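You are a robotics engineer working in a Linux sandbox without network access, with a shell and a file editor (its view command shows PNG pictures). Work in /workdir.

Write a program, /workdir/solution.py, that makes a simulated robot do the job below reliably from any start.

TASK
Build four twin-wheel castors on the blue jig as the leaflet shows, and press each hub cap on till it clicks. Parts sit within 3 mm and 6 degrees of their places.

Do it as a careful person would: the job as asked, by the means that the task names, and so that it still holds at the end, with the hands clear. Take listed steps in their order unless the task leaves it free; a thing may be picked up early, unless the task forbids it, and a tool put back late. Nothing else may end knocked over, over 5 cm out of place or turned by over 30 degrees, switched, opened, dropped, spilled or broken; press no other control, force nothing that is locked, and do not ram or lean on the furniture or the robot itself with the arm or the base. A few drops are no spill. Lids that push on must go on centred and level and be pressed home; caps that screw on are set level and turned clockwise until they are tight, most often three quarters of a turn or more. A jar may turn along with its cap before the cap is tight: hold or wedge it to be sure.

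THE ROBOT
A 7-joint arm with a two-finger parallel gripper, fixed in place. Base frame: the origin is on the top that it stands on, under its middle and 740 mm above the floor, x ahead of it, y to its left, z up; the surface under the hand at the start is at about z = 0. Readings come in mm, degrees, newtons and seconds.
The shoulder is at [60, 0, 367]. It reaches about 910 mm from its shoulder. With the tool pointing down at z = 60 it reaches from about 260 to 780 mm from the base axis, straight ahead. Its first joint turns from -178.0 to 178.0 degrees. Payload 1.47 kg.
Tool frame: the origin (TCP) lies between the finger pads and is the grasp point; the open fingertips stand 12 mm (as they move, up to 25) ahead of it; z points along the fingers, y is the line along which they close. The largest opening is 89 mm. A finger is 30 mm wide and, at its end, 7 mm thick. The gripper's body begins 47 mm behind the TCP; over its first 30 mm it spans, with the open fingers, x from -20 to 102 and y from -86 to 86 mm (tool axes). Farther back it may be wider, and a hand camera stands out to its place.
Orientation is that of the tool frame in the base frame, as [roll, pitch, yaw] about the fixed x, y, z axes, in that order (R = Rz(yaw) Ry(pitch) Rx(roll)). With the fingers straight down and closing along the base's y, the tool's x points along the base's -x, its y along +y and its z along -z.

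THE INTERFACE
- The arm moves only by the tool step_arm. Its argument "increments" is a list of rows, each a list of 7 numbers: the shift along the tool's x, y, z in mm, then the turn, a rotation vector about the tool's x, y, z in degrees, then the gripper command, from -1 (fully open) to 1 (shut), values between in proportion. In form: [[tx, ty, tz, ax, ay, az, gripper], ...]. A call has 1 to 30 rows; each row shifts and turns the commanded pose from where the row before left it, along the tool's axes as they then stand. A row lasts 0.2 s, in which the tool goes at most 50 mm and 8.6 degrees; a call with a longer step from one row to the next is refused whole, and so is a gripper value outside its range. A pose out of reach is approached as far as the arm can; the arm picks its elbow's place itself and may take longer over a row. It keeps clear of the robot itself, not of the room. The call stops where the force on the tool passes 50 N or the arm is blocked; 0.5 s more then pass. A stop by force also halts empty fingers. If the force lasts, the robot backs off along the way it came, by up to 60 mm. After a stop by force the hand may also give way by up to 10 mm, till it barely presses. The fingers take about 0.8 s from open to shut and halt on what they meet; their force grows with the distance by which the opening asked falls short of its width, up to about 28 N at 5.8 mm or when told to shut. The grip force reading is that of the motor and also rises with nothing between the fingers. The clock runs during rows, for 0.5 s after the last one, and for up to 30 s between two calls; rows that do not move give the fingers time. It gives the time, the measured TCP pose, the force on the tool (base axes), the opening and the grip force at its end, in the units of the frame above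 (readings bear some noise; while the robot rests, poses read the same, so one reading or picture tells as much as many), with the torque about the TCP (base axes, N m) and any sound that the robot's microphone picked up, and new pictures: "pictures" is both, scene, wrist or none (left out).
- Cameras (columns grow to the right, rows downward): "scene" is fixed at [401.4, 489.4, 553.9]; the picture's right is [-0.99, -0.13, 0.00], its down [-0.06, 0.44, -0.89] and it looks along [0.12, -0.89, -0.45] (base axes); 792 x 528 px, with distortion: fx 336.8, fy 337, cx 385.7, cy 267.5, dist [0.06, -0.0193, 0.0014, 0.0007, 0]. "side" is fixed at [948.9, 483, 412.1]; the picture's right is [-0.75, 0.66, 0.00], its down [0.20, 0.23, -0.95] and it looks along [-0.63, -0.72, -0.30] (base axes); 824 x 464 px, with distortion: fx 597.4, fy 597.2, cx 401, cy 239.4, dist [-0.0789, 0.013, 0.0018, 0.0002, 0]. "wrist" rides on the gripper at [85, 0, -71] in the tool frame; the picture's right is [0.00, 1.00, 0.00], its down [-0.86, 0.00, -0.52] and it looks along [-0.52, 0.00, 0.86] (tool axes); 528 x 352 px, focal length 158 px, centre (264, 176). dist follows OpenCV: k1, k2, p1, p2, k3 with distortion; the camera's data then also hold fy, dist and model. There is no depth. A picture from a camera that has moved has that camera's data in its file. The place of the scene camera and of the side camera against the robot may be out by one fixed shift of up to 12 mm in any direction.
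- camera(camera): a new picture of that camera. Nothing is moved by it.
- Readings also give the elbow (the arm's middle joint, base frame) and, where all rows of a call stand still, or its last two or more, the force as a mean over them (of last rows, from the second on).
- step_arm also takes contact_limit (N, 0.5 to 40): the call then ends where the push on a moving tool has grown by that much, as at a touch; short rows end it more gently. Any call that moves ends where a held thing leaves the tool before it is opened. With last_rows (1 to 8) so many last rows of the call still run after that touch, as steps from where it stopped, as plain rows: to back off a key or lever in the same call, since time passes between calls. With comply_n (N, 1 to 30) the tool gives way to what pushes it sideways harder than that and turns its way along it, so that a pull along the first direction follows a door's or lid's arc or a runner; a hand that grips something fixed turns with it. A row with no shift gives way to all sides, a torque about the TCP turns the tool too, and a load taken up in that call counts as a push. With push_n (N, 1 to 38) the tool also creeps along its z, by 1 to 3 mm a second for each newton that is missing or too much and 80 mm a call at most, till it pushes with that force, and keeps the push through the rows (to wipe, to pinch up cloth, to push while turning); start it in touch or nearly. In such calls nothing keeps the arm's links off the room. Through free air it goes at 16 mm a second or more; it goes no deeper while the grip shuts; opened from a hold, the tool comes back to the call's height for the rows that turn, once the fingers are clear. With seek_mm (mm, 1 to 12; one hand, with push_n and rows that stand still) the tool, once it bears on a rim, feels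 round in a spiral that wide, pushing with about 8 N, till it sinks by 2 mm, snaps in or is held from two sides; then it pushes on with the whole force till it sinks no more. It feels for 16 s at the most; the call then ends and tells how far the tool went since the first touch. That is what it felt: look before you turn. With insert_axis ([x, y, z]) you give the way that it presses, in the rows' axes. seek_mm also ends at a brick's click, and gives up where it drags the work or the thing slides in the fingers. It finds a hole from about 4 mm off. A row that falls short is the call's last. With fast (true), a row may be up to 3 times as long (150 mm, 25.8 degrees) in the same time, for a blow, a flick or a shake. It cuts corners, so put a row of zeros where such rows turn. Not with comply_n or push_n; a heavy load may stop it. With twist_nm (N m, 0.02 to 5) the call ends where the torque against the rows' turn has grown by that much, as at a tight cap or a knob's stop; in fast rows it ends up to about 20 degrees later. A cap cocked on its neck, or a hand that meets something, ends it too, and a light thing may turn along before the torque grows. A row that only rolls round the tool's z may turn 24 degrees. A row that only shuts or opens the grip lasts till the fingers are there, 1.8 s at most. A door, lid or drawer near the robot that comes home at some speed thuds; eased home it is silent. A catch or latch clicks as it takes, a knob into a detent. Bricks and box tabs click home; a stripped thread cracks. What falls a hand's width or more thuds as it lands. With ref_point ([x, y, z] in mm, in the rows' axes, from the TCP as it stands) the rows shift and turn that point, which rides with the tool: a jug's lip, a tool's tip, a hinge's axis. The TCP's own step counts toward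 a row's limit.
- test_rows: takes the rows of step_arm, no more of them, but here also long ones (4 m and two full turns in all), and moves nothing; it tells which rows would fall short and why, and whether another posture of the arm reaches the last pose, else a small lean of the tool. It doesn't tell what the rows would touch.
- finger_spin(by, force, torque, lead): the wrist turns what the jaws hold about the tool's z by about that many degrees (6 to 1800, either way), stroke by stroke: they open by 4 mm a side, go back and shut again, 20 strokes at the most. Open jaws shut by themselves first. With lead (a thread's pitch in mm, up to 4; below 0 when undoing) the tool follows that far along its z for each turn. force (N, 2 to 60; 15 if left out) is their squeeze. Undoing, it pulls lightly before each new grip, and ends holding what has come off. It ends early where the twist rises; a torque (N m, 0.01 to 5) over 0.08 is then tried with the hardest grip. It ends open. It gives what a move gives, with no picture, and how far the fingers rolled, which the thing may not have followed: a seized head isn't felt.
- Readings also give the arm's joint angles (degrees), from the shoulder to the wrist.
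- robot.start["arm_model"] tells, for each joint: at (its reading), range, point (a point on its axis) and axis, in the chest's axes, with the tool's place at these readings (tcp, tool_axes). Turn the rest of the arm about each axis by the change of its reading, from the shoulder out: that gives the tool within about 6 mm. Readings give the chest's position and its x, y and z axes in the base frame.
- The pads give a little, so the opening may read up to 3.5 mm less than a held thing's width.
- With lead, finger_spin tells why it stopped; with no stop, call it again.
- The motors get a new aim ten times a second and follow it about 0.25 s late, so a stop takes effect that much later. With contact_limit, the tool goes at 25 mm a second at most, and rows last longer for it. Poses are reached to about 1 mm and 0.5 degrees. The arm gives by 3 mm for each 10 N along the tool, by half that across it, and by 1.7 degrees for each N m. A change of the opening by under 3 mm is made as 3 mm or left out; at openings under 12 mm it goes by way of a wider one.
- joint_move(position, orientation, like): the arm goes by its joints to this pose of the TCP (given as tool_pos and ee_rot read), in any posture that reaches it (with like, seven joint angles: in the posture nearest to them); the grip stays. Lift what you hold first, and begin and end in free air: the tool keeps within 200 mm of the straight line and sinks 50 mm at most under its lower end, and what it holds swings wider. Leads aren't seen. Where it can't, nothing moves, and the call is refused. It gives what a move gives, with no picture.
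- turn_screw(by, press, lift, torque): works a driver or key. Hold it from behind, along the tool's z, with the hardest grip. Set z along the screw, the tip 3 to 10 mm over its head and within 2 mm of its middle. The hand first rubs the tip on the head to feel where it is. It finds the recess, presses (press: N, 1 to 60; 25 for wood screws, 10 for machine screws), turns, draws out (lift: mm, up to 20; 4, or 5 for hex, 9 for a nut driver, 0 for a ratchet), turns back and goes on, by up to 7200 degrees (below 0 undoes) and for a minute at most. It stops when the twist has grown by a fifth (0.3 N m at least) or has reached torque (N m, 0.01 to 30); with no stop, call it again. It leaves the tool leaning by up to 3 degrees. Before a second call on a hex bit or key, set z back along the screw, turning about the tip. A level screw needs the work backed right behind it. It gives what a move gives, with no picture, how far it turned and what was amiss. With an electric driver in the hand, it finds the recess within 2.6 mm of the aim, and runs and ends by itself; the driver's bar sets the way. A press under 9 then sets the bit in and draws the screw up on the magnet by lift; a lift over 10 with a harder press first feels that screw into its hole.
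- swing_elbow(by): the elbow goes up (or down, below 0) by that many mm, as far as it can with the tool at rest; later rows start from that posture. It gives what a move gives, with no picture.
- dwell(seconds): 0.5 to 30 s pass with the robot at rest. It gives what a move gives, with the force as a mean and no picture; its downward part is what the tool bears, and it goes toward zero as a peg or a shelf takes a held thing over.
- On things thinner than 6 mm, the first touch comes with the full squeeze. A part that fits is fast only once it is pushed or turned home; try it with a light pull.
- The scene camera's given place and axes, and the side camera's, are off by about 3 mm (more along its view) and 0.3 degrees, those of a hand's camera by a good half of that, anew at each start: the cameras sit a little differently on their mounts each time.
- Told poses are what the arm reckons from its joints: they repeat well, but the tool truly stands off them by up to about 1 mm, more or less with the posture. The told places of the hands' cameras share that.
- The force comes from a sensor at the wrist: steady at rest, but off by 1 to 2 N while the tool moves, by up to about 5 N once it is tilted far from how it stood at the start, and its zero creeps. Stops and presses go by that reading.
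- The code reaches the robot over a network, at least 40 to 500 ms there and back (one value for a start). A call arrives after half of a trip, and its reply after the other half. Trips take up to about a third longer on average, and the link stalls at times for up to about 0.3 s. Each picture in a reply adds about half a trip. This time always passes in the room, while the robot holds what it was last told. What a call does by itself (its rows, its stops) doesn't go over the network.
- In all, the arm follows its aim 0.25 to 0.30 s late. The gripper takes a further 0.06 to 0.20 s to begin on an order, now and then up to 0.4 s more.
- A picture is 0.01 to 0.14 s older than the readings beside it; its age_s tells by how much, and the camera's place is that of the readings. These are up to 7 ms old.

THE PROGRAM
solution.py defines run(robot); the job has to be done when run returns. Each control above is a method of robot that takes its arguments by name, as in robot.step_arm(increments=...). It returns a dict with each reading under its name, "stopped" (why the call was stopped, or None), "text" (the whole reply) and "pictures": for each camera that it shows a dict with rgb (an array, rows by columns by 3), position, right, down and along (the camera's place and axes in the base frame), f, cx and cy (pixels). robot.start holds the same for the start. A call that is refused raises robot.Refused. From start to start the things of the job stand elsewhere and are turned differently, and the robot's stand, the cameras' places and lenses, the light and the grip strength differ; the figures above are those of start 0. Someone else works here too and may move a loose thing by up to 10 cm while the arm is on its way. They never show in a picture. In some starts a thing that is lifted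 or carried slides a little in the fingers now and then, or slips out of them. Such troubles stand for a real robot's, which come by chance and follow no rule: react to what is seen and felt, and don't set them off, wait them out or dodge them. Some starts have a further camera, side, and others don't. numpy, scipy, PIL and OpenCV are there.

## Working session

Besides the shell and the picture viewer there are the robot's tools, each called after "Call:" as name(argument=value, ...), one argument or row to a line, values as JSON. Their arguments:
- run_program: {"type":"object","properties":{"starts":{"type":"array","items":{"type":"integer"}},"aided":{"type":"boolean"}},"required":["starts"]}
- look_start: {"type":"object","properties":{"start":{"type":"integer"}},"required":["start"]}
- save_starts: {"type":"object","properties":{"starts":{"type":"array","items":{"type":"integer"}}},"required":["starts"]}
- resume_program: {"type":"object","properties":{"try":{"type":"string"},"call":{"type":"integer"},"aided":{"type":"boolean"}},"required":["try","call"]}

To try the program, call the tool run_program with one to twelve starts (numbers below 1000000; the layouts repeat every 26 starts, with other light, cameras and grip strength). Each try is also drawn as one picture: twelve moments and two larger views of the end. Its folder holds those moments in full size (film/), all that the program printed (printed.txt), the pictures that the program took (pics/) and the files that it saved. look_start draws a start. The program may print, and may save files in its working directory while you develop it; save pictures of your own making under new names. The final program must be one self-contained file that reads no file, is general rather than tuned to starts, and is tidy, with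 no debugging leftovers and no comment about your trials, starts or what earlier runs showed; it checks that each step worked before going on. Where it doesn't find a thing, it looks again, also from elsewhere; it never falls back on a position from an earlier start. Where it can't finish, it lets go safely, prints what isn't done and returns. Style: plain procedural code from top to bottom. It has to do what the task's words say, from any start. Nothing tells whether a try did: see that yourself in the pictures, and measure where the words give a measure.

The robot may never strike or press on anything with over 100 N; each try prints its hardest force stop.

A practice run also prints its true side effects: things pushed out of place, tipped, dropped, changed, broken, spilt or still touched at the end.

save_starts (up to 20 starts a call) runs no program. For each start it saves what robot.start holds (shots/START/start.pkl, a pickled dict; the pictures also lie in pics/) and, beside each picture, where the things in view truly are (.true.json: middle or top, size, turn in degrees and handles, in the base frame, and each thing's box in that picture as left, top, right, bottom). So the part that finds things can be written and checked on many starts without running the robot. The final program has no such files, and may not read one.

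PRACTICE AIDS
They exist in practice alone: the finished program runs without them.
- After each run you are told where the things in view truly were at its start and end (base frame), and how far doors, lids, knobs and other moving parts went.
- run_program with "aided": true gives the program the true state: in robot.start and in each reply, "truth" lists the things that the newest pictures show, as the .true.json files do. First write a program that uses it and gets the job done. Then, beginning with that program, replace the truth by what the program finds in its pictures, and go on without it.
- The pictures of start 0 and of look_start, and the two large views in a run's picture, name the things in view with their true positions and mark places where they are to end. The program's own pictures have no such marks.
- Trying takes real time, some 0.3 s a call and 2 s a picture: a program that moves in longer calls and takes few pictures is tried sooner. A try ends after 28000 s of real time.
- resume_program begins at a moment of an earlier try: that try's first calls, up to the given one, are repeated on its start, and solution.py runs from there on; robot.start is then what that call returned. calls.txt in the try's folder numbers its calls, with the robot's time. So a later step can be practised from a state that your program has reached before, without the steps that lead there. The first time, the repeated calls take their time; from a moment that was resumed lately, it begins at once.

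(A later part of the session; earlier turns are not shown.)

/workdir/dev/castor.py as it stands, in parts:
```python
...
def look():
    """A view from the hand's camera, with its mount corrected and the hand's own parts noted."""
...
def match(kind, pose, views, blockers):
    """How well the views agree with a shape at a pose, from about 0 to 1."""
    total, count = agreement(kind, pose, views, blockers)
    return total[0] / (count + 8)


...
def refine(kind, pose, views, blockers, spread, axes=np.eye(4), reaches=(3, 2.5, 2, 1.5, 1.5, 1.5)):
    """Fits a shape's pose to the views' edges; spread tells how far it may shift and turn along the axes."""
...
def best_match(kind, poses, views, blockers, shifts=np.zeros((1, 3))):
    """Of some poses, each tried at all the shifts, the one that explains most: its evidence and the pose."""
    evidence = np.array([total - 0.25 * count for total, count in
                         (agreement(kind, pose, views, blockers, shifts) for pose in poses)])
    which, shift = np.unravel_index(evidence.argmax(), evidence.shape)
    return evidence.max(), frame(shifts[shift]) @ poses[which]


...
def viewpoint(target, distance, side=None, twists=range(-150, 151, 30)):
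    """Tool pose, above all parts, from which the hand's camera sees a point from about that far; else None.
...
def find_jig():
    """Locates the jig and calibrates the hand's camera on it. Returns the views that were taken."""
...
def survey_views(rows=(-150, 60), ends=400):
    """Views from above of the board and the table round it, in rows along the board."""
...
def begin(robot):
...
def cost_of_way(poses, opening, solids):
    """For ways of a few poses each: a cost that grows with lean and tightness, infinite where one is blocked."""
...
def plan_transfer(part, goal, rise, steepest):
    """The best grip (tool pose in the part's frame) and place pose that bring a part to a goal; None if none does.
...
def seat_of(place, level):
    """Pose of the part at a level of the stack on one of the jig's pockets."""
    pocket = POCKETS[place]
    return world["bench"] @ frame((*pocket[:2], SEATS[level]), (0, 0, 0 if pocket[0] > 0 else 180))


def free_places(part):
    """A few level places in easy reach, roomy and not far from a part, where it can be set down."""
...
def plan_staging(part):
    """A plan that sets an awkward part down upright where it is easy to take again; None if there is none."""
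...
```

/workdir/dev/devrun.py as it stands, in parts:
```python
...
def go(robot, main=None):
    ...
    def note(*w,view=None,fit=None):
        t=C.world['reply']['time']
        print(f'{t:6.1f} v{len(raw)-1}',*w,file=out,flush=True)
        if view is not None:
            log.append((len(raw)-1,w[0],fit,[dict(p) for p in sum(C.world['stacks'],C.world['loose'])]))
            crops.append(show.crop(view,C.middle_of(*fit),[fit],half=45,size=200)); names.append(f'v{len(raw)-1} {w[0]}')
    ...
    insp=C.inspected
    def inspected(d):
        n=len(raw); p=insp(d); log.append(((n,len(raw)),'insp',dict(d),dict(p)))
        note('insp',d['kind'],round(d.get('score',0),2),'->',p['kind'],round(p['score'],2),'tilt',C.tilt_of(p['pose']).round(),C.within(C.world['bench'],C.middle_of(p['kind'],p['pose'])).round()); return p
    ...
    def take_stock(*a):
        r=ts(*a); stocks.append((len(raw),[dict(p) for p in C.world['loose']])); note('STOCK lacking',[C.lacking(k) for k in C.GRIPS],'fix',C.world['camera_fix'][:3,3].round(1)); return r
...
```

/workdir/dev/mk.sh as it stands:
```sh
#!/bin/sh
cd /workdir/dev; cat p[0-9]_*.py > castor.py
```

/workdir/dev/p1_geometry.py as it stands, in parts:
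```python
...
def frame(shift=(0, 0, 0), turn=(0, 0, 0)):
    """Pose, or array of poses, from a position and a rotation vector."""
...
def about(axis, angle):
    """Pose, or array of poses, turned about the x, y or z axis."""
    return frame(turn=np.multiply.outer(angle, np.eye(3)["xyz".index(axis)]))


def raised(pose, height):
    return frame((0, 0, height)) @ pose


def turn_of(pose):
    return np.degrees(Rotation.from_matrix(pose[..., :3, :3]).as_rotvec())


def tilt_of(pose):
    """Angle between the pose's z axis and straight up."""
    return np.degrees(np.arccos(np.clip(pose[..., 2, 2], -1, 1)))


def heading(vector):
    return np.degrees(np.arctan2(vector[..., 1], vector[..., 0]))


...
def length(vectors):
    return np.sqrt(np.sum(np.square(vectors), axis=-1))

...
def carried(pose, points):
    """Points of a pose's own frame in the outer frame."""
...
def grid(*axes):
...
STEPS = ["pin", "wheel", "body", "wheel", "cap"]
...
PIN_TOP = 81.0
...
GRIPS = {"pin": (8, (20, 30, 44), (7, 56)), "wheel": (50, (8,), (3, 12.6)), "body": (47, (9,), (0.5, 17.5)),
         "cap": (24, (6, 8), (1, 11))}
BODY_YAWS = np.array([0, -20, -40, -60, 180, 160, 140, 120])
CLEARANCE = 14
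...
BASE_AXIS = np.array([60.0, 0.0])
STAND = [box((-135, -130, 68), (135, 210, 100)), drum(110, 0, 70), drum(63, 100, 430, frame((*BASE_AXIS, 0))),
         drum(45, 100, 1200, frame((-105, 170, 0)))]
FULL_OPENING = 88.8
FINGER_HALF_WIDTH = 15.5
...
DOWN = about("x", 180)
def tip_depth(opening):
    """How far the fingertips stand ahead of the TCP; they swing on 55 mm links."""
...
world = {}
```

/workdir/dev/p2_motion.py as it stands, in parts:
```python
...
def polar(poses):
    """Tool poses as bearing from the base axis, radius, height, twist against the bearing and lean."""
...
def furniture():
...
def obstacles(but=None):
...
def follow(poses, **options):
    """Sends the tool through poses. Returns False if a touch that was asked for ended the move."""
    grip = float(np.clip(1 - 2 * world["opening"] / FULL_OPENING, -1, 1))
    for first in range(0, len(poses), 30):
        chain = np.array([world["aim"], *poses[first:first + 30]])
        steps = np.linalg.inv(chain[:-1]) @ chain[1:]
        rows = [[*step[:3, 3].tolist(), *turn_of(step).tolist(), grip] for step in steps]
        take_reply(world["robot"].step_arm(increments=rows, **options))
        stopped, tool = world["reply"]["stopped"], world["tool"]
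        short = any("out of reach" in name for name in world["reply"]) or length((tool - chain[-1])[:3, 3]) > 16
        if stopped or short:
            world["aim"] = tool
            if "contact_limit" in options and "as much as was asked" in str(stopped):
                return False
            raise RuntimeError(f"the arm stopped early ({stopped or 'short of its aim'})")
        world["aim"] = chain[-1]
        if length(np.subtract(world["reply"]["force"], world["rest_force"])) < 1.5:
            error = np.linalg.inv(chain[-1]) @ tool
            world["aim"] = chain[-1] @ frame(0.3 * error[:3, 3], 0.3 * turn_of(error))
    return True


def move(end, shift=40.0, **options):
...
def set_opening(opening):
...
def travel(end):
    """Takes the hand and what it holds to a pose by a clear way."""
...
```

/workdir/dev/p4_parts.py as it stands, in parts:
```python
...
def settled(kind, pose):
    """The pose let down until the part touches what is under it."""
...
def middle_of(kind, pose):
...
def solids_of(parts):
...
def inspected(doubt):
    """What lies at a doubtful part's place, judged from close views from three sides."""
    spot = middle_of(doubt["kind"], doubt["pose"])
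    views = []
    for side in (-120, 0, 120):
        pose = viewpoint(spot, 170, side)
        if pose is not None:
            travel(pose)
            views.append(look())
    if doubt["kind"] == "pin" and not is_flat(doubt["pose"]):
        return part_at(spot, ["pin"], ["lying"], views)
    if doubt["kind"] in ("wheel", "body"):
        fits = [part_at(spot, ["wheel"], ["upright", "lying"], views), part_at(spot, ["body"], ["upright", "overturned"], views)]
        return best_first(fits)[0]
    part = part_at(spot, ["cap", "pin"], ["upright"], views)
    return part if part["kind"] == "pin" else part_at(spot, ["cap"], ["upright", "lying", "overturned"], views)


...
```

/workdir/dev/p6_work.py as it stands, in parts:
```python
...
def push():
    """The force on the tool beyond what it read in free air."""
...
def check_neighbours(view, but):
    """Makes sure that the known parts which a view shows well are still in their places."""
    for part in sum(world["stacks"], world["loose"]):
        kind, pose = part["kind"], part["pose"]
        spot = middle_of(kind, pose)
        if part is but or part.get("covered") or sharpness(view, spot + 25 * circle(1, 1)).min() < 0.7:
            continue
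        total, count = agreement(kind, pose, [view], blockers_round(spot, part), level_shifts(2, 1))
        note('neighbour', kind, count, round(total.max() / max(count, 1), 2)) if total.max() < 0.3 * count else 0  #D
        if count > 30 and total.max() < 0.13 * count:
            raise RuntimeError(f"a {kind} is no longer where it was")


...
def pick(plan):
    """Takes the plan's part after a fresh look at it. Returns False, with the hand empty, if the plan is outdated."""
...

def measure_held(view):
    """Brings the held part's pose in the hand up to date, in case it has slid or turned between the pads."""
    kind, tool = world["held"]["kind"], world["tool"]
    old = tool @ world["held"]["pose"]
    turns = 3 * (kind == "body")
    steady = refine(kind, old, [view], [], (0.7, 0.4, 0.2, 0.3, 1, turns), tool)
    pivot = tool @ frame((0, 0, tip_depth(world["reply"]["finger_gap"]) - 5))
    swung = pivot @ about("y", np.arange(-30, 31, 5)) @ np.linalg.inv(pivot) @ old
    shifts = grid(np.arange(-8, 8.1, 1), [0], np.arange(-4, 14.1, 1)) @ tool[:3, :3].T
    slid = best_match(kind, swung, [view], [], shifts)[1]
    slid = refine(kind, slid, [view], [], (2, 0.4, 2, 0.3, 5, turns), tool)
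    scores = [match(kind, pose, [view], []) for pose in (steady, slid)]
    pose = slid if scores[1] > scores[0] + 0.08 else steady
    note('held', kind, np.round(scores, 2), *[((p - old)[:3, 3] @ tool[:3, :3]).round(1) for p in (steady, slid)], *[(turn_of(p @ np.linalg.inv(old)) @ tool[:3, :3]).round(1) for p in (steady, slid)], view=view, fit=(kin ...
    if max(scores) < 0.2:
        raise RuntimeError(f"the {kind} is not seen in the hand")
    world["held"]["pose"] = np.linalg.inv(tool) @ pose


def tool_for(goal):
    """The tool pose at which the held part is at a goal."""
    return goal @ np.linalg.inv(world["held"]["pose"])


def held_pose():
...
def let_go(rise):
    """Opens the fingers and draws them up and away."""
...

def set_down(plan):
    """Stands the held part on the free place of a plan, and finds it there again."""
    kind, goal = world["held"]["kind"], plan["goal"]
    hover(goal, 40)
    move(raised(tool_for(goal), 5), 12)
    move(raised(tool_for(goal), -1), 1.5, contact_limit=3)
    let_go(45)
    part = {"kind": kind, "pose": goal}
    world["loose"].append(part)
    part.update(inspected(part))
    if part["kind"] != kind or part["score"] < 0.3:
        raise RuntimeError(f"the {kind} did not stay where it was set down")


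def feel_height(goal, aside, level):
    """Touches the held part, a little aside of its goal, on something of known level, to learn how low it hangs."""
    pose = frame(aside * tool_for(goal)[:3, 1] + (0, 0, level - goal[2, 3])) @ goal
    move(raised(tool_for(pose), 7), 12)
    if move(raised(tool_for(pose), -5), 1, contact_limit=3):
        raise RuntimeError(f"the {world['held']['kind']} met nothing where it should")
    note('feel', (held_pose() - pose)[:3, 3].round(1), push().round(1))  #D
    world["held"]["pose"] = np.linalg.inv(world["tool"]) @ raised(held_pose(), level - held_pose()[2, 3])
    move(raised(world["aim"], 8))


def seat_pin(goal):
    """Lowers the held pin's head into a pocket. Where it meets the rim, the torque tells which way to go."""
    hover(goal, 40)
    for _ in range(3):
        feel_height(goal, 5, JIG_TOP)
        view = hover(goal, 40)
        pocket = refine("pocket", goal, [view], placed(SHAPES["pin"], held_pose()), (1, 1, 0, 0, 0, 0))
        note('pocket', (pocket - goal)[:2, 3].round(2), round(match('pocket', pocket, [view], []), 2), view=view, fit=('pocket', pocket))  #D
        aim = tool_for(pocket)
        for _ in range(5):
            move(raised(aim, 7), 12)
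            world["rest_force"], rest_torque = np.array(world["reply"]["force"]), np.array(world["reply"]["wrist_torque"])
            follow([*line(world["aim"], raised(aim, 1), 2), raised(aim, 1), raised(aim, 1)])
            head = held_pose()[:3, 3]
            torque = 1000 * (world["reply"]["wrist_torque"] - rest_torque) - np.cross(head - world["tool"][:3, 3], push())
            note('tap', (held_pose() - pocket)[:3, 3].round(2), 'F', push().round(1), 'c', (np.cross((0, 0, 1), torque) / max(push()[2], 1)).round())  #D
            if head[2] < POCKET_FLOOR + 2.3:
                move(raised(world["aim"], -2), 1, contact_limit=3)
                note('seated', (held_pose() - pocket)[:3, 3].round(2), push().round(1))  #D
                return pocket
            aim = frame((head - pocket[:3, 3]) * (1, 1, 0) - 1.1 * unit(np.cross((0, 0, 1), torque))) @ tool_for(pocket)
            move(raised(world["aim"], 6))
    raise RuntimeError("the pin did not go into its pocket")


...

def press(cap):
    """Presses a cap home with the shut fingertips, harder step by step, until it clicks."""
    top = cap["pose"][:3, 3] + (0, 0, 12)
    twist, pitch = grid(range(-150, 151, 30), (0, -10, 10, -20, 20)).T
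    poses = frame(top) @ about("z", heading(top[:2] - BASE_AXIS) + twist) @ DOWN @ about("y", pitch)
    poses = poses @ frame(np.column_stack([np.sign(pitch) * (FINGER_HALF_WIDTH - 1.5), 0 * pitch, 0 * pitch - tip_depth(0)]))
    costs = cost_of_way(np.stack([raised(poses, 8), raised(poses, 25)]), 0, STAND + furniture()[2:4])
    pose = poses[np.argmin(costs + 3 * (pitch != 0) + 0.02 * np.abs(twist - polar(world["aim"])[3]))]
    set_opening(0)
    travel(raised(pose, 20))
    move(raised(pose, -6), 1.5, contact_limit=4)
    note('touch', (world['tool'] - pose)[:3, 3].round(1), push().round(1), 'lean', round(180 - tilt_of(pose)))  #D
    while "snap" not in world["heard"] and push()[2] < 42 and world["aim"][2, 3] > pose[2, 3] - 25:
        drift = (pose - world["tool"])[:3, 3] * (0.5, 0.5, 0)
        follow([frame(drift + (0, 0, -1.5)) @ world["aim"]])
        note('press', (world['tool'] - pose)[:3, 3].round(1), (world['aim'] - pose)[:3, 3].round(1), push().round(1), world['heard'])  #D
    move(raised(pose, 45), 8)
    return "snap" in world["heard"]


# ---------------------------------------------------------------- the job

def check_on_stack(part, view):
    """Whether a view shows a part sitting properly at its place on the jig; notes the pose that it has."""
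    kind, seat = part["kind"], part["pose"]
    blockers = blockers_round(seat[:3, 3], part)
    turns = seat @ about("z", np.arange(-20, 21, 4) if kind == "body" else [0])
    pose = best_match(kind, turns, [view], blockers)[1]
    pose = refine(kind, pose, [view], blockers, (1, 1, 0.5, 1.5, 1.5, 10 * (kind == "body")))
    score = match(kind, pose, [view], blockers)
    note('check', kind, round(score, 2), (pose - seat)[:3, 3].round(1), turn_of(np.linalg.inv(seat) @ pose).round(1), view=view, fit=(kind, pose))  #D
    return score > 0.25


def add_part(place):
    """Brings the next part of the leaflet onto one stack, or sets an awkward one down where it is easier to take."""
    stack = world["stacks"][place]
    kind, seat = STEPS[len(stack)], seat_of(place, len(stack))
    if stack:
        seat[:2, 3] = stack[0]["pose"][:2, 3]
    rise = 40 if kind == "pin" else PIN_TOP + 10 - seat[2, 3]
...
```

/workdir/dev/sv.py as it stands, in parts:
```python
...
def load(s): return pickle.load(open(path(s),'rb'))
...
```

View /workdir/runs/019_start22/crops.png

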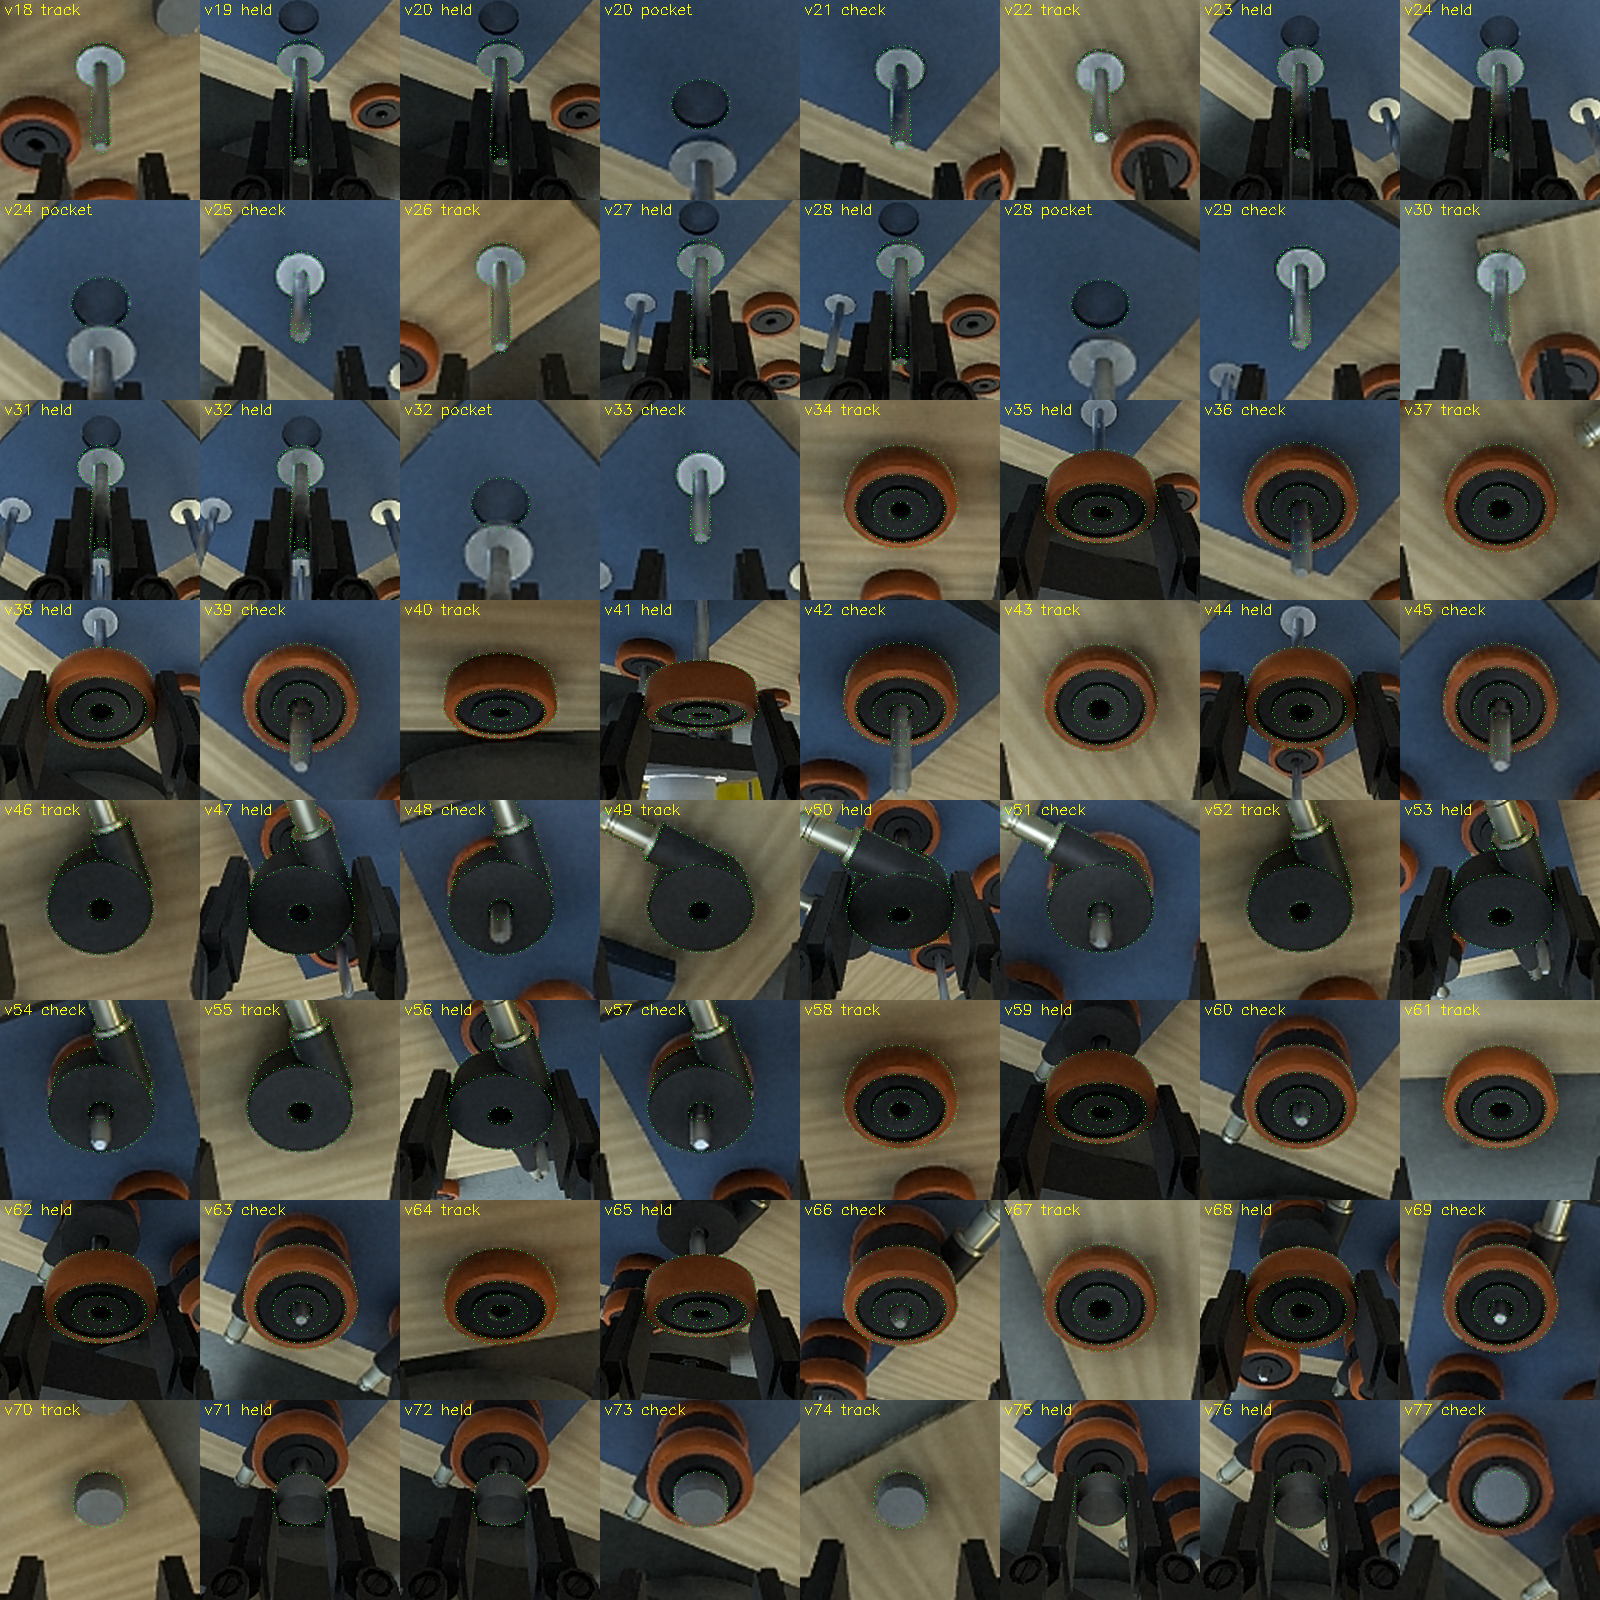

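```bash
cd /workdir/dev && python - <<'E'
s=open('p6_work.py').read()
old=s[s.index("def measure_held("):s.index("def tool_for(")]
new='''def measure_held(view):
    """Brings the held part's pose in the hand up to date, in case it has slid or turned between the pads.

    One view tells the height of the large parts only; that of the small ones is felt.
    """
    kind, tool = world["held"]["kind"], world["tool"]
    old, axes = held_pose(), about("z", heading(tool[:3, 1]) - 90)
    large, turns = kind in ("wheel", "body"), 3 * (kind == "body")
    steady = refine(kind, old, [view], [], (0.7, 0.4, 0.1, 0.3, 1, turns), axes)
    pivot = tool @ frame((0, 0, tip_depth(world["reply"]["finger_gap"]) - 5))
    swung = pivot @ about("y", np.arange(-30, 31, 5)) @ np.linalg.inv(pivot) @ old
    shifts = carried(axes, grid(np.arange(-8, 8.1, 1), [0], np.arange(-10, 3) if large else [0]))
    slid = refine(kind, best_match(kind, swung, [view], [], shifts)[1], [view], [], (2, 0.4, 2 * large, 0.3, 5, turns), axes)
    scores = [match(kind, pose, [view], []) for pose in (steady, slid)]
    pose = slid if scores[1] > scores[0] + 0.1 else steady
    note('held', kind, np.round(scores, 2), *[((p - old)[:3, 3] @ axes[:3, :3]).round(1) for p in (steady, slid)], *[(turn_of(p @ np.linalg.inv(old)) @ axes[:3, :3]).round(1) for p in (steady, slid)], 'SLID' * (pose is slid), view=view, fit=(kind, pose))  #D
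    if max(scores) < 0.17:
        raise RuntimeError(f"the {kind} is not seen in the hand")
    world["held"]["pose"] = np.linalg.inv(tool) @ pose


'''
s=s.replace(old,new)
s=s.replace('''    move(raised(tool_for(pose), 7), 12)
    if move(raised(tool_for(pose), -5), 1, contact_limit=3):
''','''    move(raised(tool_for(pose), held_pose()[2, 3] - level))
    if move(raised(tool_for(pose), 7), 4, contact_limit=4) and move(raised(tool_for(pose), -5), 1, contact_limit=3):
''')
old=s[s.index("def press("):]
new='''def press(cap):
    """Presses a cap home with the shut fingertips, harder step by step, until it clicks."""
    top = cap["pose"][:3, 3] + (0, 0, 12)
    twist, pitch = grid(range(-150, 151, 30), (0, -10, 10, -20, 20)).T
    poses = frame(top) @ about("z", heading(top[:2] - BASE_AXIS) + twist) @ DOWN @ about("y", pitch)
    poses = poses @ frame(np.column_stack([np.sign(pitch) * (FINGER_HALF_WIDTH - 1.5), 0 * pitch, 0 * pitch - tip_depth(0)]))
    costs = cost_of_way(np.stack([raised(poses, 8), raised(poses, 25)]), 0, STAND + furniture()[2:4])
    pose = poses[np.argmin(costs + 3 * (pitch != 0) + 0.02 * np.abs(twist - polar(world["aim"])[3]))]
    set_opening(0)
    travel(raised(pose, 20))
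    move(raised(pose, -6), 1.5, contact_limit=4)
    height = (world["tool"] - pose)[2, 3]
    note('touch', (world['tool'] - pose)[:3, 3].round(1), push().round(1), 'lean', round(180 - tilt_of(pose)))  #D
    while abs(height) < 4 and "snap" not in world["heard"] and push()[2] < 41 and (world["aim"] - pose)[2, 3] > -20:
        drift = (pose - world["tool"])[:3, 3] * (0.5, 0.5, 0)
        follow([frame(drift + (0, 0, -1.5)) @ world["aim"]])
    note('press', (world['tool'] - pose)[:3, 3].round(1), (world['aim'] - pose)[:3, 3].round(1), push().round(1), world['heard'])  #D
    cap["clicked"] = "snap" in world["heard"]
    move(raised(pose, 45), 8)
    if not cap["clicked"]:
        raise RuntimeError("the cap did not click")


# ---------------------------------------------------------------- the job

def seated_part(place, level, views):
    """The part of a level as the views show it on one of the stacks, with a score."""
    kind, seat, stack = STEPS[level], seat_of(place, level), world["stacks"][place]
    blockers = STAND + solids_of(sum([other for other in world["stacks"] if other is not stack], stack[:level]))
    pose = best_match(kind, seat @ about("z", np.arange(-40, 41, 4) if kind == "body" else [0]), views, blockers)[1]
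    pose = refine(kind, pose, views, blockers, (1, 1, 0, 0, 0, 10 * (kind == "body")))
    note('check', kind, round(match(kind, pose, views, blockers), 2), (pose - seat)[:3, 3].round(1), turn_of(np.linalg.inv(seat) @ pose).round(1), view=views[0], fit=(kind, pose))  #D
    return {"kind": kind, "pose": pose, "score": match(kind, pose, views, blockers)}


def add_part(place):
    """Brings the next part of the leaflet onto one stack, or sets an awkward one down where it is easier to take."""
    stack = world["stacks"][place]
    kind, seat = STEPS[len(stack)], seat_of(place, len(stack))
    if stack:
        seat[:2, 3] = stack[0]["pose"][:2, 3]
    rise = 40 if kind == "pin" else PIN_TOP + 10 - seat[2, 3]
    parts = sorted((part for part in world["loose"] if part["kind"] == kind), key=lambda part: length((part["pose"] - seat)[:3, 3]))
    if not parts:
        raise RuntimeError(f"no {kind} was found")
    for part in parts:
        plan = plan_transfer(part, seat, rise, 30) if tilt_of(part["pose"]) < 25 else None
        if plan is not None:
            note('PLAN', place, kind, part['pose'][:3, 3].round(), 'cost', round(plan['cost'], 1), polar(part['pose'] @ plan['grip'])[3:].round(), polar(plan['place'])[3:].round())  #D
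            if pick(plan):
                world["heard"] = ""
                (seat_pin if kind == "pin" else thread)(plan["goal"])
                let_go(max(rise, 45))
                added = seated_part(place, len(stack), [look()])
                if added["score"] < SEEN[kind]:
                    raise RuntimeError(f"the {kind} is not on its place")
                stack.append(added)
            return
    for part in parts:
        plan = plan_staging(part)
        if plan is not None:
            note('STAGE', kind, part['pose'][:3, 3].round(), 'cost', round(plan['cost'], 1), polar(part['pose'] @ plan['grip'])[3:].round(), plan['goal'][:3, 3].round(), polar(plan['place'])[3:].round())  #D
            if pick(plan):
                set_down(plan["goal"])
                stood = inspected({"kind": kind, "pose": plan["goal"]})
                if stood["kind"] != kind or stood["score"] < 0.3:
                    raise RuntimeError(f"the {kind} did not stay where it was set down")
                world["loose"][-1] = stood
            return
    raise RuntimeError(f"no {kind} can be reached")


def free_hand():
    """Lifts the hand clear of the parts. What it still holds is set down on a free place."""
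    world["aim"], held = world["tool"], world["held"]
    if held is None or abs(world["reply"]["finger_gap"] - GRIPS[held["kind"]][0]) > 6:
        world["held"] = None
        set_opening(min(world["reply"]["finger_gap"] + 8, FULL_OPENING))
    move(raised(world["aim"], max(150 - world["aim"][2, 3], 20)), 5, contact_limit=20)
    if world["held"] is not None:
        part = {"kind": held["kind"], "pose": held_pose()}
        for spot in free_places(part):
            turned = about("z", np.arange(0, 360, 15)) @ frame(-middle_of(held["kind"], part["pose"])) @ part["pose"]
            goals = np.array([settled(held["kind"], frame(spot) @ pose) for pose in turned])
            costs = cost_of_way(np.stack([raised(tool_for(goals), height) for height in (3, 40)]), FULL_OPENING, obstacles())
            if costs.min() < np.inf:
                set_down(goals[costs.argmin()])
                return
        raise RuntimeError(f"there is no free place for the {held['kind']}")


def recount_stacks():
    """Looks at each stack from close by and notes what is really on it."""
    for place, stack in enumerate(world["stacks"]):
        views = views_round(seat_of(place, min(len(stack), 4))[:3, 3])
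        while len(stack) < len(STEPS) and (part := seated_part(place, len(stack), views))["score"] > SEEN[part["kind"]] + 0.1:
            stack.append(part)
        while stack and (part := seated_part(place, len(stack) - 1, views))["score"] < SEEN[part["kind"]]:
            stack.pop()


def unfinished():
    """The places whose castor is not complete, the least advanced first."""
    places = [place for place, stack in enumerate(world["stacks"]) if not (stack and stack[-1].get("clicked"))]
    return sorted(places, key=lambda place: len(world["stacks"][place]) % len(STEPS))


def run(robot):
    begin(robot)
    setbacks, best = 0, 0
    while unfinished() and setbacks < 5:
        try:
            if setbacks:
                free_hand()
            set_opening(FULL_OPENING)
            views = [] if "bench" in world else find_jig()
            if setbacks:
                recount_stacks()
            take_stock(views + survey_views())
            while unfinished():
                place = unfinished()[0]
                if len(world["stacks"][place]) < len(STEPS):
                    add_part(place)
                else:
                    press(world["stacks"][place][-1])
        except (RuntimeError, robot.Refused) as trouble:
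            print(f"Looking again: {trouble}.")
            note('TROUBLE', trouble)  #D
            built = len(sum(world["stacks"], []))
            setbacks, best = (1 if built > best else setbacks + 1), max(built, best)
    free_hand()
    print("Not finished:" if unfinished() else "All four castors are built.", *unfinished())


def note(*words, **extra): print(*words)  #D
'''
s=s.replace(old,new)
old=s[s.index("def set_down("):s.index("def feel_height(")]
new='''def set_down(goal):
    """Stands the held part on a free place."""
    kind = world["held"]["kind"]
    travel(raised(tool_for(goal), 40))
    move(raised(tool_for(goal), 8), 4, contact_limit=4) and move(raised(tool_for(goal), -2), 1.2, contact_limit=3)
    let_go(45)
    world["loose"].append({"kind": kind, "pose": goal})


'''
s=s.replace(old,new)
s=s.replace("                return pocket\n","                return\n").replace("            return goal\n","            return\n")
s=s.replace('''    for part in sum(world["stacks"], world["loose"]):
        kind, pose = part["kind"], part["pose"]
        spot = middle_of(kind, pose)
        if part is but or part.get("covered") or''','''    for part in world["loose"]:
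        kind, pose = part["kind"], part["pose"]
        spot = middle_of(kind, pose)
        if part is but or''')
open('p6_work.py','w').write(s)

s=open('p4_parts.py').read()
old=s[s.index("def inspected("):s.index('''    if doubt["kind"] == "pin" and not''')]
new='''def views_round(spot):
    """Close views of a spot from three sides."""
    views = []
    for side in (-120, 0, 120):
        pose = viewpoint(spot, 170, side)
        if pose is not None:
            travel(pose)
            views.append(look())
    if not views:
        raise RuntimeError("a place cannot be looked at")
    return views


def inspected(doubt):
    """What lies at a doubtful part's place, judged from close by."""
    spot = middle_of(doubt["kind"], doubt["pose"])
    views = views_round(spot)
'''
s=s.replace(old,new)
open('p4_parts.py','w').write(s)
s=open('p1_geometry.py').read()
s=s.replace("BODY_YAWS =",'''# Least agreement with a close view at which a part counts as seen.
SEEN = {"pin": 0.35, "wheel": 0.5, "body": 0.35, "cap": 0.4}
BODY_YAWS =''')
open('p1_geometry.py','w').write(s)
s=open('p2_motion.py').read()
s=s.replace("[:3, 3]) > 16","[:3, 3]) > 22")
open('p2_motion.py','w').write(s)
s=open('devrun.py').read()
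s=s.replace("""        print(f'{t:6.1f} v{len(raw)-1}',*w,file=out,flush=True)
""","""        extra=''
        if view is not None and raw[-1]['truth'] and fit[0] in NAMES:
            T=[np.array(x['centre']) for x in raw[-1]['truth'] if x['name']==NAMES[fit[0]]]
            m=C.carried(fit[1],(15.1,-0.7,9))[0] if fit[0]=='body' else C.middle_of(*fit)
            if T:
                d=min((x-m for x in T),key=C.length); extra='| true-est',(d@C.about('z',C.heading(C.world['tool'][:3,1])-90)[:3,:3]).round(1).tolist()
        print(f'{t:6.1f} v{len(raw)-1}',*w,*extra,file=out,flush=True)
""")
s=s.replace("def go(","NAMES={'pin':'axle pin','wheel':'orange wheel','body':'castor body'}\ndef go(")
open('devrun.py','w').write(s)
E
./mk.sh; python -c "import castor"; python -c "
import json;print(json.load(open('/workdir/shots/22/pics/000_scene.true.json'))['things'][:4])"
```

```text
[{'name': 'axle pin', 'centre': [148.0, 521.0, 39.0], 'size': [24.0, 24.0, 60.0], 'yaw': -47.0, 'tilt': 0, 'foot_top_z': [9.0, 69.0], 'box': [341, 481, 359, 510]}, {'name': 'orange wheel', 'centre': [131.0, 364.0, 14.0], 'size': [51.0, 51.0, 15.0], 'yaw': -98.0, 'tilt': 16, 'foot_top_z': [-1.0, 29.0], 'box': [383, 380, 415, 412]}, {'name': 'orange wheel', 'centre': [265.0, 325.0, 17.0], 'size': [51.0, 51.0, 15.0], 'yaw': -90.0, 'tilt': 0, 'foot_top_z': [9.0, 24.0], 'box': [322, 339, 350, 366]}, {'name': 'castor body', 'centre': [345.0, 305.0, 18.0], 'size': [48.0, 76.0, 18.0], 'yaw': 86.0, 'tilt': 0, 'foot_top_z': [9.0, 27.0], 'box': [284, 317, 317, 347]}]
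```

Call:
run_program(
  starts=[22,5,10,17],
  aided=true,
)

```text
start 22: the program ran to its end; ended at 1729 s after 1242 calls; force stops 0; side effects: none; picture: runs/020_start22/film.png
truly, at the start (base frame, mm): axle pin middle [148.0, 521.0, 39.0], turned -47.0 degrees; orange wheel middle [131.0, 364.0, 14.0], turned -98.0 degrees; orange wheel middle [265.0, 325.0, 17.0], turned -90.0 degrees; castor body middle [345.0, 305.0, 18.0], turned 86.0 degrees; axle pin middle [185.0, -155.0, 39.0], turned -90.0 degrees; orange wheel middle [185.0, 15.0, 17.0], turned -90.0 degrees; orange wheel middle [265.0, 15.0, 17.0], turned -90.0 degrees; castor body middle [362.0, 14.0, 18.0], turned -90.0 degrees; axle pin middle [265.0, 469.0, 39.0], turned -75.0 degrees; orange wheel middle [167.0, 451.0, 17.0], turned -32.0 degrees; orange wheel middle [265.0, 407.0, 17.0], turned -90.0 degrees; castor body middle [353.0, 444.0, 18.0], turned -92.0 degrees; axle pin middle [286.0, -121.0, 39.0], turned -176.0 degrees; orange wheel middle [185.0, -67.0, 17.0], turned -90.0 degrees; orange wheel middle [265.0, -67.0, 17.0], turned -90.0 degrees; castor body middle [362.0, -74.0, 18.0], turned -90.0 degrees
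truly, at the end (base frame, mm): axle pin middle [326.0, 216.0, 51.0], turned -76.0 degrees; orange wheel middle [233.0, 216.0, 66.0], turned -83.0 degrees; orange wheel middle [234.0, 216.0, 33.0], turned -91.0 degrees; castor body middle [218.0, 216.0, 50.0], turned 91.0 degrees; axle pin middle [326.0, 124.0, 51.0], turned -15.0 degrees; orange wheel middle [326.0, 124.0, 33.0], turned -60.0 degrees; orange wheel middle [234.0, 123.0, 33.0], turned -62.0 degrees; castor body middle [218.0, 124.0, 50.0], turned 90.0 degrees; axle pin middle [233.0, 216.0, 51.0], turned -90.0 degrees; orange wheel middle [326.0, 215.0, 66.0], turned -76.0 degrees; orange wheel middle [326.0, 215.0, 33.0], turned -105.0 degrees; castor body middle [342.0, 215.0, 50.0], turned -89.0 degrees; axle pin middle [234.0, 124.0, 51.0], turned -118.0 degrees; orange wheel middle [326.0, 124.0, 66.0], turned -45.0 degrees; orange wheel middle [234.0, 123.0, 66.0], turned -45.0 degrees; castor body middle [342.0, 124.0, 50.0], turned -90.0 degrees
Looking again: the arm stopped early (short of its aim).
Looking again: no clear way.
Looking again: no clear way.
Looking again: no clear way.
Looking again: the cap did not click.
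Looking again: the cap did not click.
Looking again: the cap did not click.
Looking again: the cap did not click.
Looking again: the cap did not click.
Looking again: the cap did not click.
Not finished: 0 1 2 3
stacks [5, 5, 5, 5] cpu 90 views 216

start 5: the program ran to its end; ended at 1002 s after 734 calls; force stops 0; side effects: none; picture: runs/020_start5/film.png
truly, at the start (base frame, mm): axle pin middle [152.0, 486.0, 39.0], turned 101.0 degrees; orange wheel middle [147.0, 330.0, 17.0], turned 99.0 degrees; orange wheel middle [275.0, 334.0, 17.0], turned 174.0 degrees; castor body middle [362.0, 324.0, 18.0], turned -90.0 degrees; axle pin middle [185.0, -155.0, 39.0], turned -90.0 degrees; orange wheel middle [157.0, 45.0, 17.0], turned 180.0 degrees; orange wheel middle [265.0, 15.0, 17.0], turned -90.0 degrees; castor body middle [362.0, 14.0, 18.0], turned -90.0 degrees; axle pin middle [251.0, 584.0, 8.0], turned 171.0 degrees; orange wheel middle [129.0, 402.0, 14.0], turned -94.0 degrees; orange wheel middle [265.0, 407.0, 17.0], turned -90.0 degrees; castor body middle [384.0, 409.0, 18.0], turned 142.0 degrees; axle pin middle [245.0, -155.0, 39.0], turned -90.0 degrees; orange wheel middle [185.0, -67.0, 17.0], turned -90.0 degrees; orange wheel middle [265.0, -67.0, 17.0], turned -90.0 degrees; castor body middle [362.0, -74.0, 18.0], turned -90.0 degrees
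truly, at the end (base frame, mm): axle pin middle [235.0, 216.0, 51.0], turned 71.0 degrees; orange wheel middle [147.0, 330.0, 17.0], turned 99.0 degrees; orange wheel middle [275.0, 334.0, 17.0], turned 174.0 degrees; castor body middle [362.0, 324.0, 18.0], turned -90.0 degrees; axle pin middle [327.0, 124.0, 51.0], turned -15.0 degrees; orange wheel middle [157.0, 45.0, 17.0], turned 180.0 degrees; orange wheel middle [265.0, 15.0, 17.0], turned -90.0 degrees; castor body middle [362.0, 14.0, 18.0], turned -90.0 degrees; axle pin middle [251.0, 584.0, 8.0], turned 171.0 degrees; orange wheel middle [129.0, 402.0, 14.0], turned -94.0 degrees; orange wheel middle [265.0, 407.0, 17.0], turned -90.0 degrees; castor body middle [384.0, 409.0, 18.0], turned 142.0 degrees; axle pin middle [235.0, 124.0, 51.0], turned -15.0 degrees; orange wheel middle [185.0, -67.0, 17.0], turned -90.0 degrees; orange wheel middle [265.0, -67.0, 17.0], turned -90.0 degrees; castor body middle [362.0, -74.0, 18.0], turned -90.0 degrees
Looking again: no pin can be reached.
Looking again: no pin can be reached.
Looking again: no pin can be reached.
Looking again: no pin can be reached.
Looking again: no pin can be reached.
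Not finished: 3 0 1 2
stacks [1, 1, 1, 0] cpu 170 views 138

start 10: the program ran to its end; ended at 2396 s after 1735 calls; force stops 0; side effects: none; picture: runs/020_start10/film.png
truly, at the start (base frame, mm): axle pin middle [772.0, 244.0, 39.0], turned -114.0 degrees; orange wheel middle [502.0, 240.0, 17.0], turned -135.0 degrees; orange wheel middle [559.0, 184.0, 17.0], turned -135.0 degrees; castor body middle [627.0, 115.0, 18.0], turned -135.0 degrees; axle pin middle [163.0, -99.0, 39.0], turned -135.0 degrees; orange wheel middle [283.0, 21.0, 17.0], turned -135.0 degrees; orange wheel middle [339.0, -35.0, 17.0], turned -135.0 degrees; castor body middle [407.0, -105.0, 18.0], turned -135.0 degrees; axle pin middle [579.0, 368.0, 39.0], turned 104.0 degrees; orange wheel middle [612.0, 439.0, 13.0], turned 62.0 degrees; orange wheel middle [617.0, 242.0, 17.0], turned -135.0 degrees; castor body middle [742.0, 179.0, 18.0], turned 132.0 degrees; axle pin middle [205.0, -141.0, 39.0], turned -135.0 degrees; orange wheel middle [225.0, -37.0, 17.0], turned -135.0 degrees; orange wheel middle [281.0, -93.0, 17.0], turned -135.0 degrees; castor body middle [358.0, -178.0, 18.0], turned -7.0 degrees
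truly, at the end (base frame, mm): axle pin middle [525.0, 63.0, 51.0], turned -122.0 degrees; orange wheel middle [524.0, 63.0, 33.0], turned -151.0 degrees; orange wheel middle [459.0, 128.0, 33.0], turned -134.0 degrees; castor body middle [448.0, 140.0, 50.0], turned 46.0 degrees; axle pin middle [459.0, -1.0, 51.0], turned -120.0 degrees; orange wheel middle [459.0, -1.0, 33.0], turned -135.0 degrees; orange wheel middle [394.0, 64.0, 33.0], turned -119.0 degrees; castor body middle [384.0, 77.0, 50.0], turned 44.0 degrees; axle pin middle [459.0, 129.0, 51.0], turned 91.0 degrees; orange wheel middle [564.0, 162.0, 17.0], turned 69.0 degrees; orange wheel middle [459.0, 128.0, 66.0], turned 178.0 degrees; castor body middle [536.0, 51.0, 50.0], turned -135.0 degrees; axle pin middle [395.0, 64.0, 51.0], turned -74.0 degrees; orange wheel middle [459.0, -1.0, 66.0], turned -136.0 degrees; orange wheel middle [395.0, 64.0, 66.0], turned -134.0 degrees; castor body middle [470.0, -13.0, 50.0], turned -135.0 degrees
Looking again: the arm stopped early (the held thing left the tool; the commanded pose is now the measured one).
Looking again: the arm stopped early (the held thing left the tool; the commanded pose is now the measured one).
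Looking again: the cap did not click.
Looking again: the cap did not click.
Looking again: the cap did not click.
Looking again: the cap did not click.
Looking again: the cap did not click.
Not finished: 1 3 0 2
stacks [4, 5, 4, 3] cpu 194 views 294

start 17: the program ran to its end; ended at 1809 s after 1073 calls; force stops 0; side effects: none; picture: runs/020_start17/film.png
truly, at the start (base frame, mm): axle pin middle [122.0, 332.0, 30.0], turned 144.0 degrees; orange wheel middle [163.0, 116.0, 17.0], turned 69.0 degrees; orange wheel middle [265.0, 125.0, 17.0], turned -90.0 degrees; castor body middle [362.0, 124.0, 18.0], turned -90.0 degrees; axle pin middle [185.0, -355.0, 39.0], turned -90.0 degrees; orange wheel middle [130.0, -169.0, 14.0], turned 82.0 degrees; orange wheel middle [238.0, -163.0, 17.0], turned 88.0 degrees; castor body middle [358.0, -185.0, 18.0], turned 164.0 degrees; axle pin middle [170.0, 336.0, 39.0], turned 147.0 degrees; orange wheel middle [156.0, 231.0, 17.0], turned 30.0 degrees; orange wheel middle [283.0, 202.0, 17.0], turned -84.0 degrees; castor body middle [377.0, 227.0, 18.0], turned 171.0 degrees; axle pin middle [286.0, -395.0, 39.0], turned 177.0 degrees; orange wheel middle [185.0, -267.0, 17.0], turned -90.0 degrees; orange wheel middle [265.0, -267.0, 17.0], turned -90.0 degrees; castor body middle [362.0, -274.0, 18.0], turned -90.0 degrees
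truly, at the end (base frame, mm): axle pin middle [326.0, 16.0, 51.0], turned 67.0 degrees; orange wheel middle [325.0, 16.0, 33.0], turned 70.0 degrees; orange wheel middle [235.0, 17.0, 33.0], turned -119.0 degrees; castor body middle [219.0, 18.0, 50.0], turned 90.0 degrees; axle pin middle [234.0, -76.0, 51.0], turned -45.0 degrees; orange wheel middle [233.0, -76.0, 66.0], turned 97.0 degrees; orange wheel middle [234.0, -76.0, 33.0], turned 103.0 degrees; castor body middle [218.0, -76.0, 50.0], turned 89.0 degrees; axle pin middle [235.0, 17.0, 51.0], turned 73.0 degrees; orange wheel middle [335.0, 204.0, 17.0], turned -174.0 degrees; orange wheel middle [235.0, 17.0, 66.0], turned -130.0 degrees; castor body middle [341.0, 15.0, 50.0], turned -90.0 degrees; axle pin middle [325.0, -75.0, 51.0], turned -134.0 degrees; orange wheel middle [326.0, -75.0, 66.0], turned -46.0 degrees; orange wheel middle [325.0, -75.0, 33.0], turned -43.0 degrees; castor body middle [341.0, -76.0, 50.0], turned -91.0 degrees
Looking again: the arm stopped early (the held thing left the tool; the commanded pose is now the measured one).
Looking again: the cap did not click.
Looking again: the cap did not click.
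Looking again: the cap did not click.
Looking again: the cap did not click.
Looking again: the cap did not click.
Not finished: 0 3 1 2
stacks [5, 4, 4, 3] cpu 115 views 188
```

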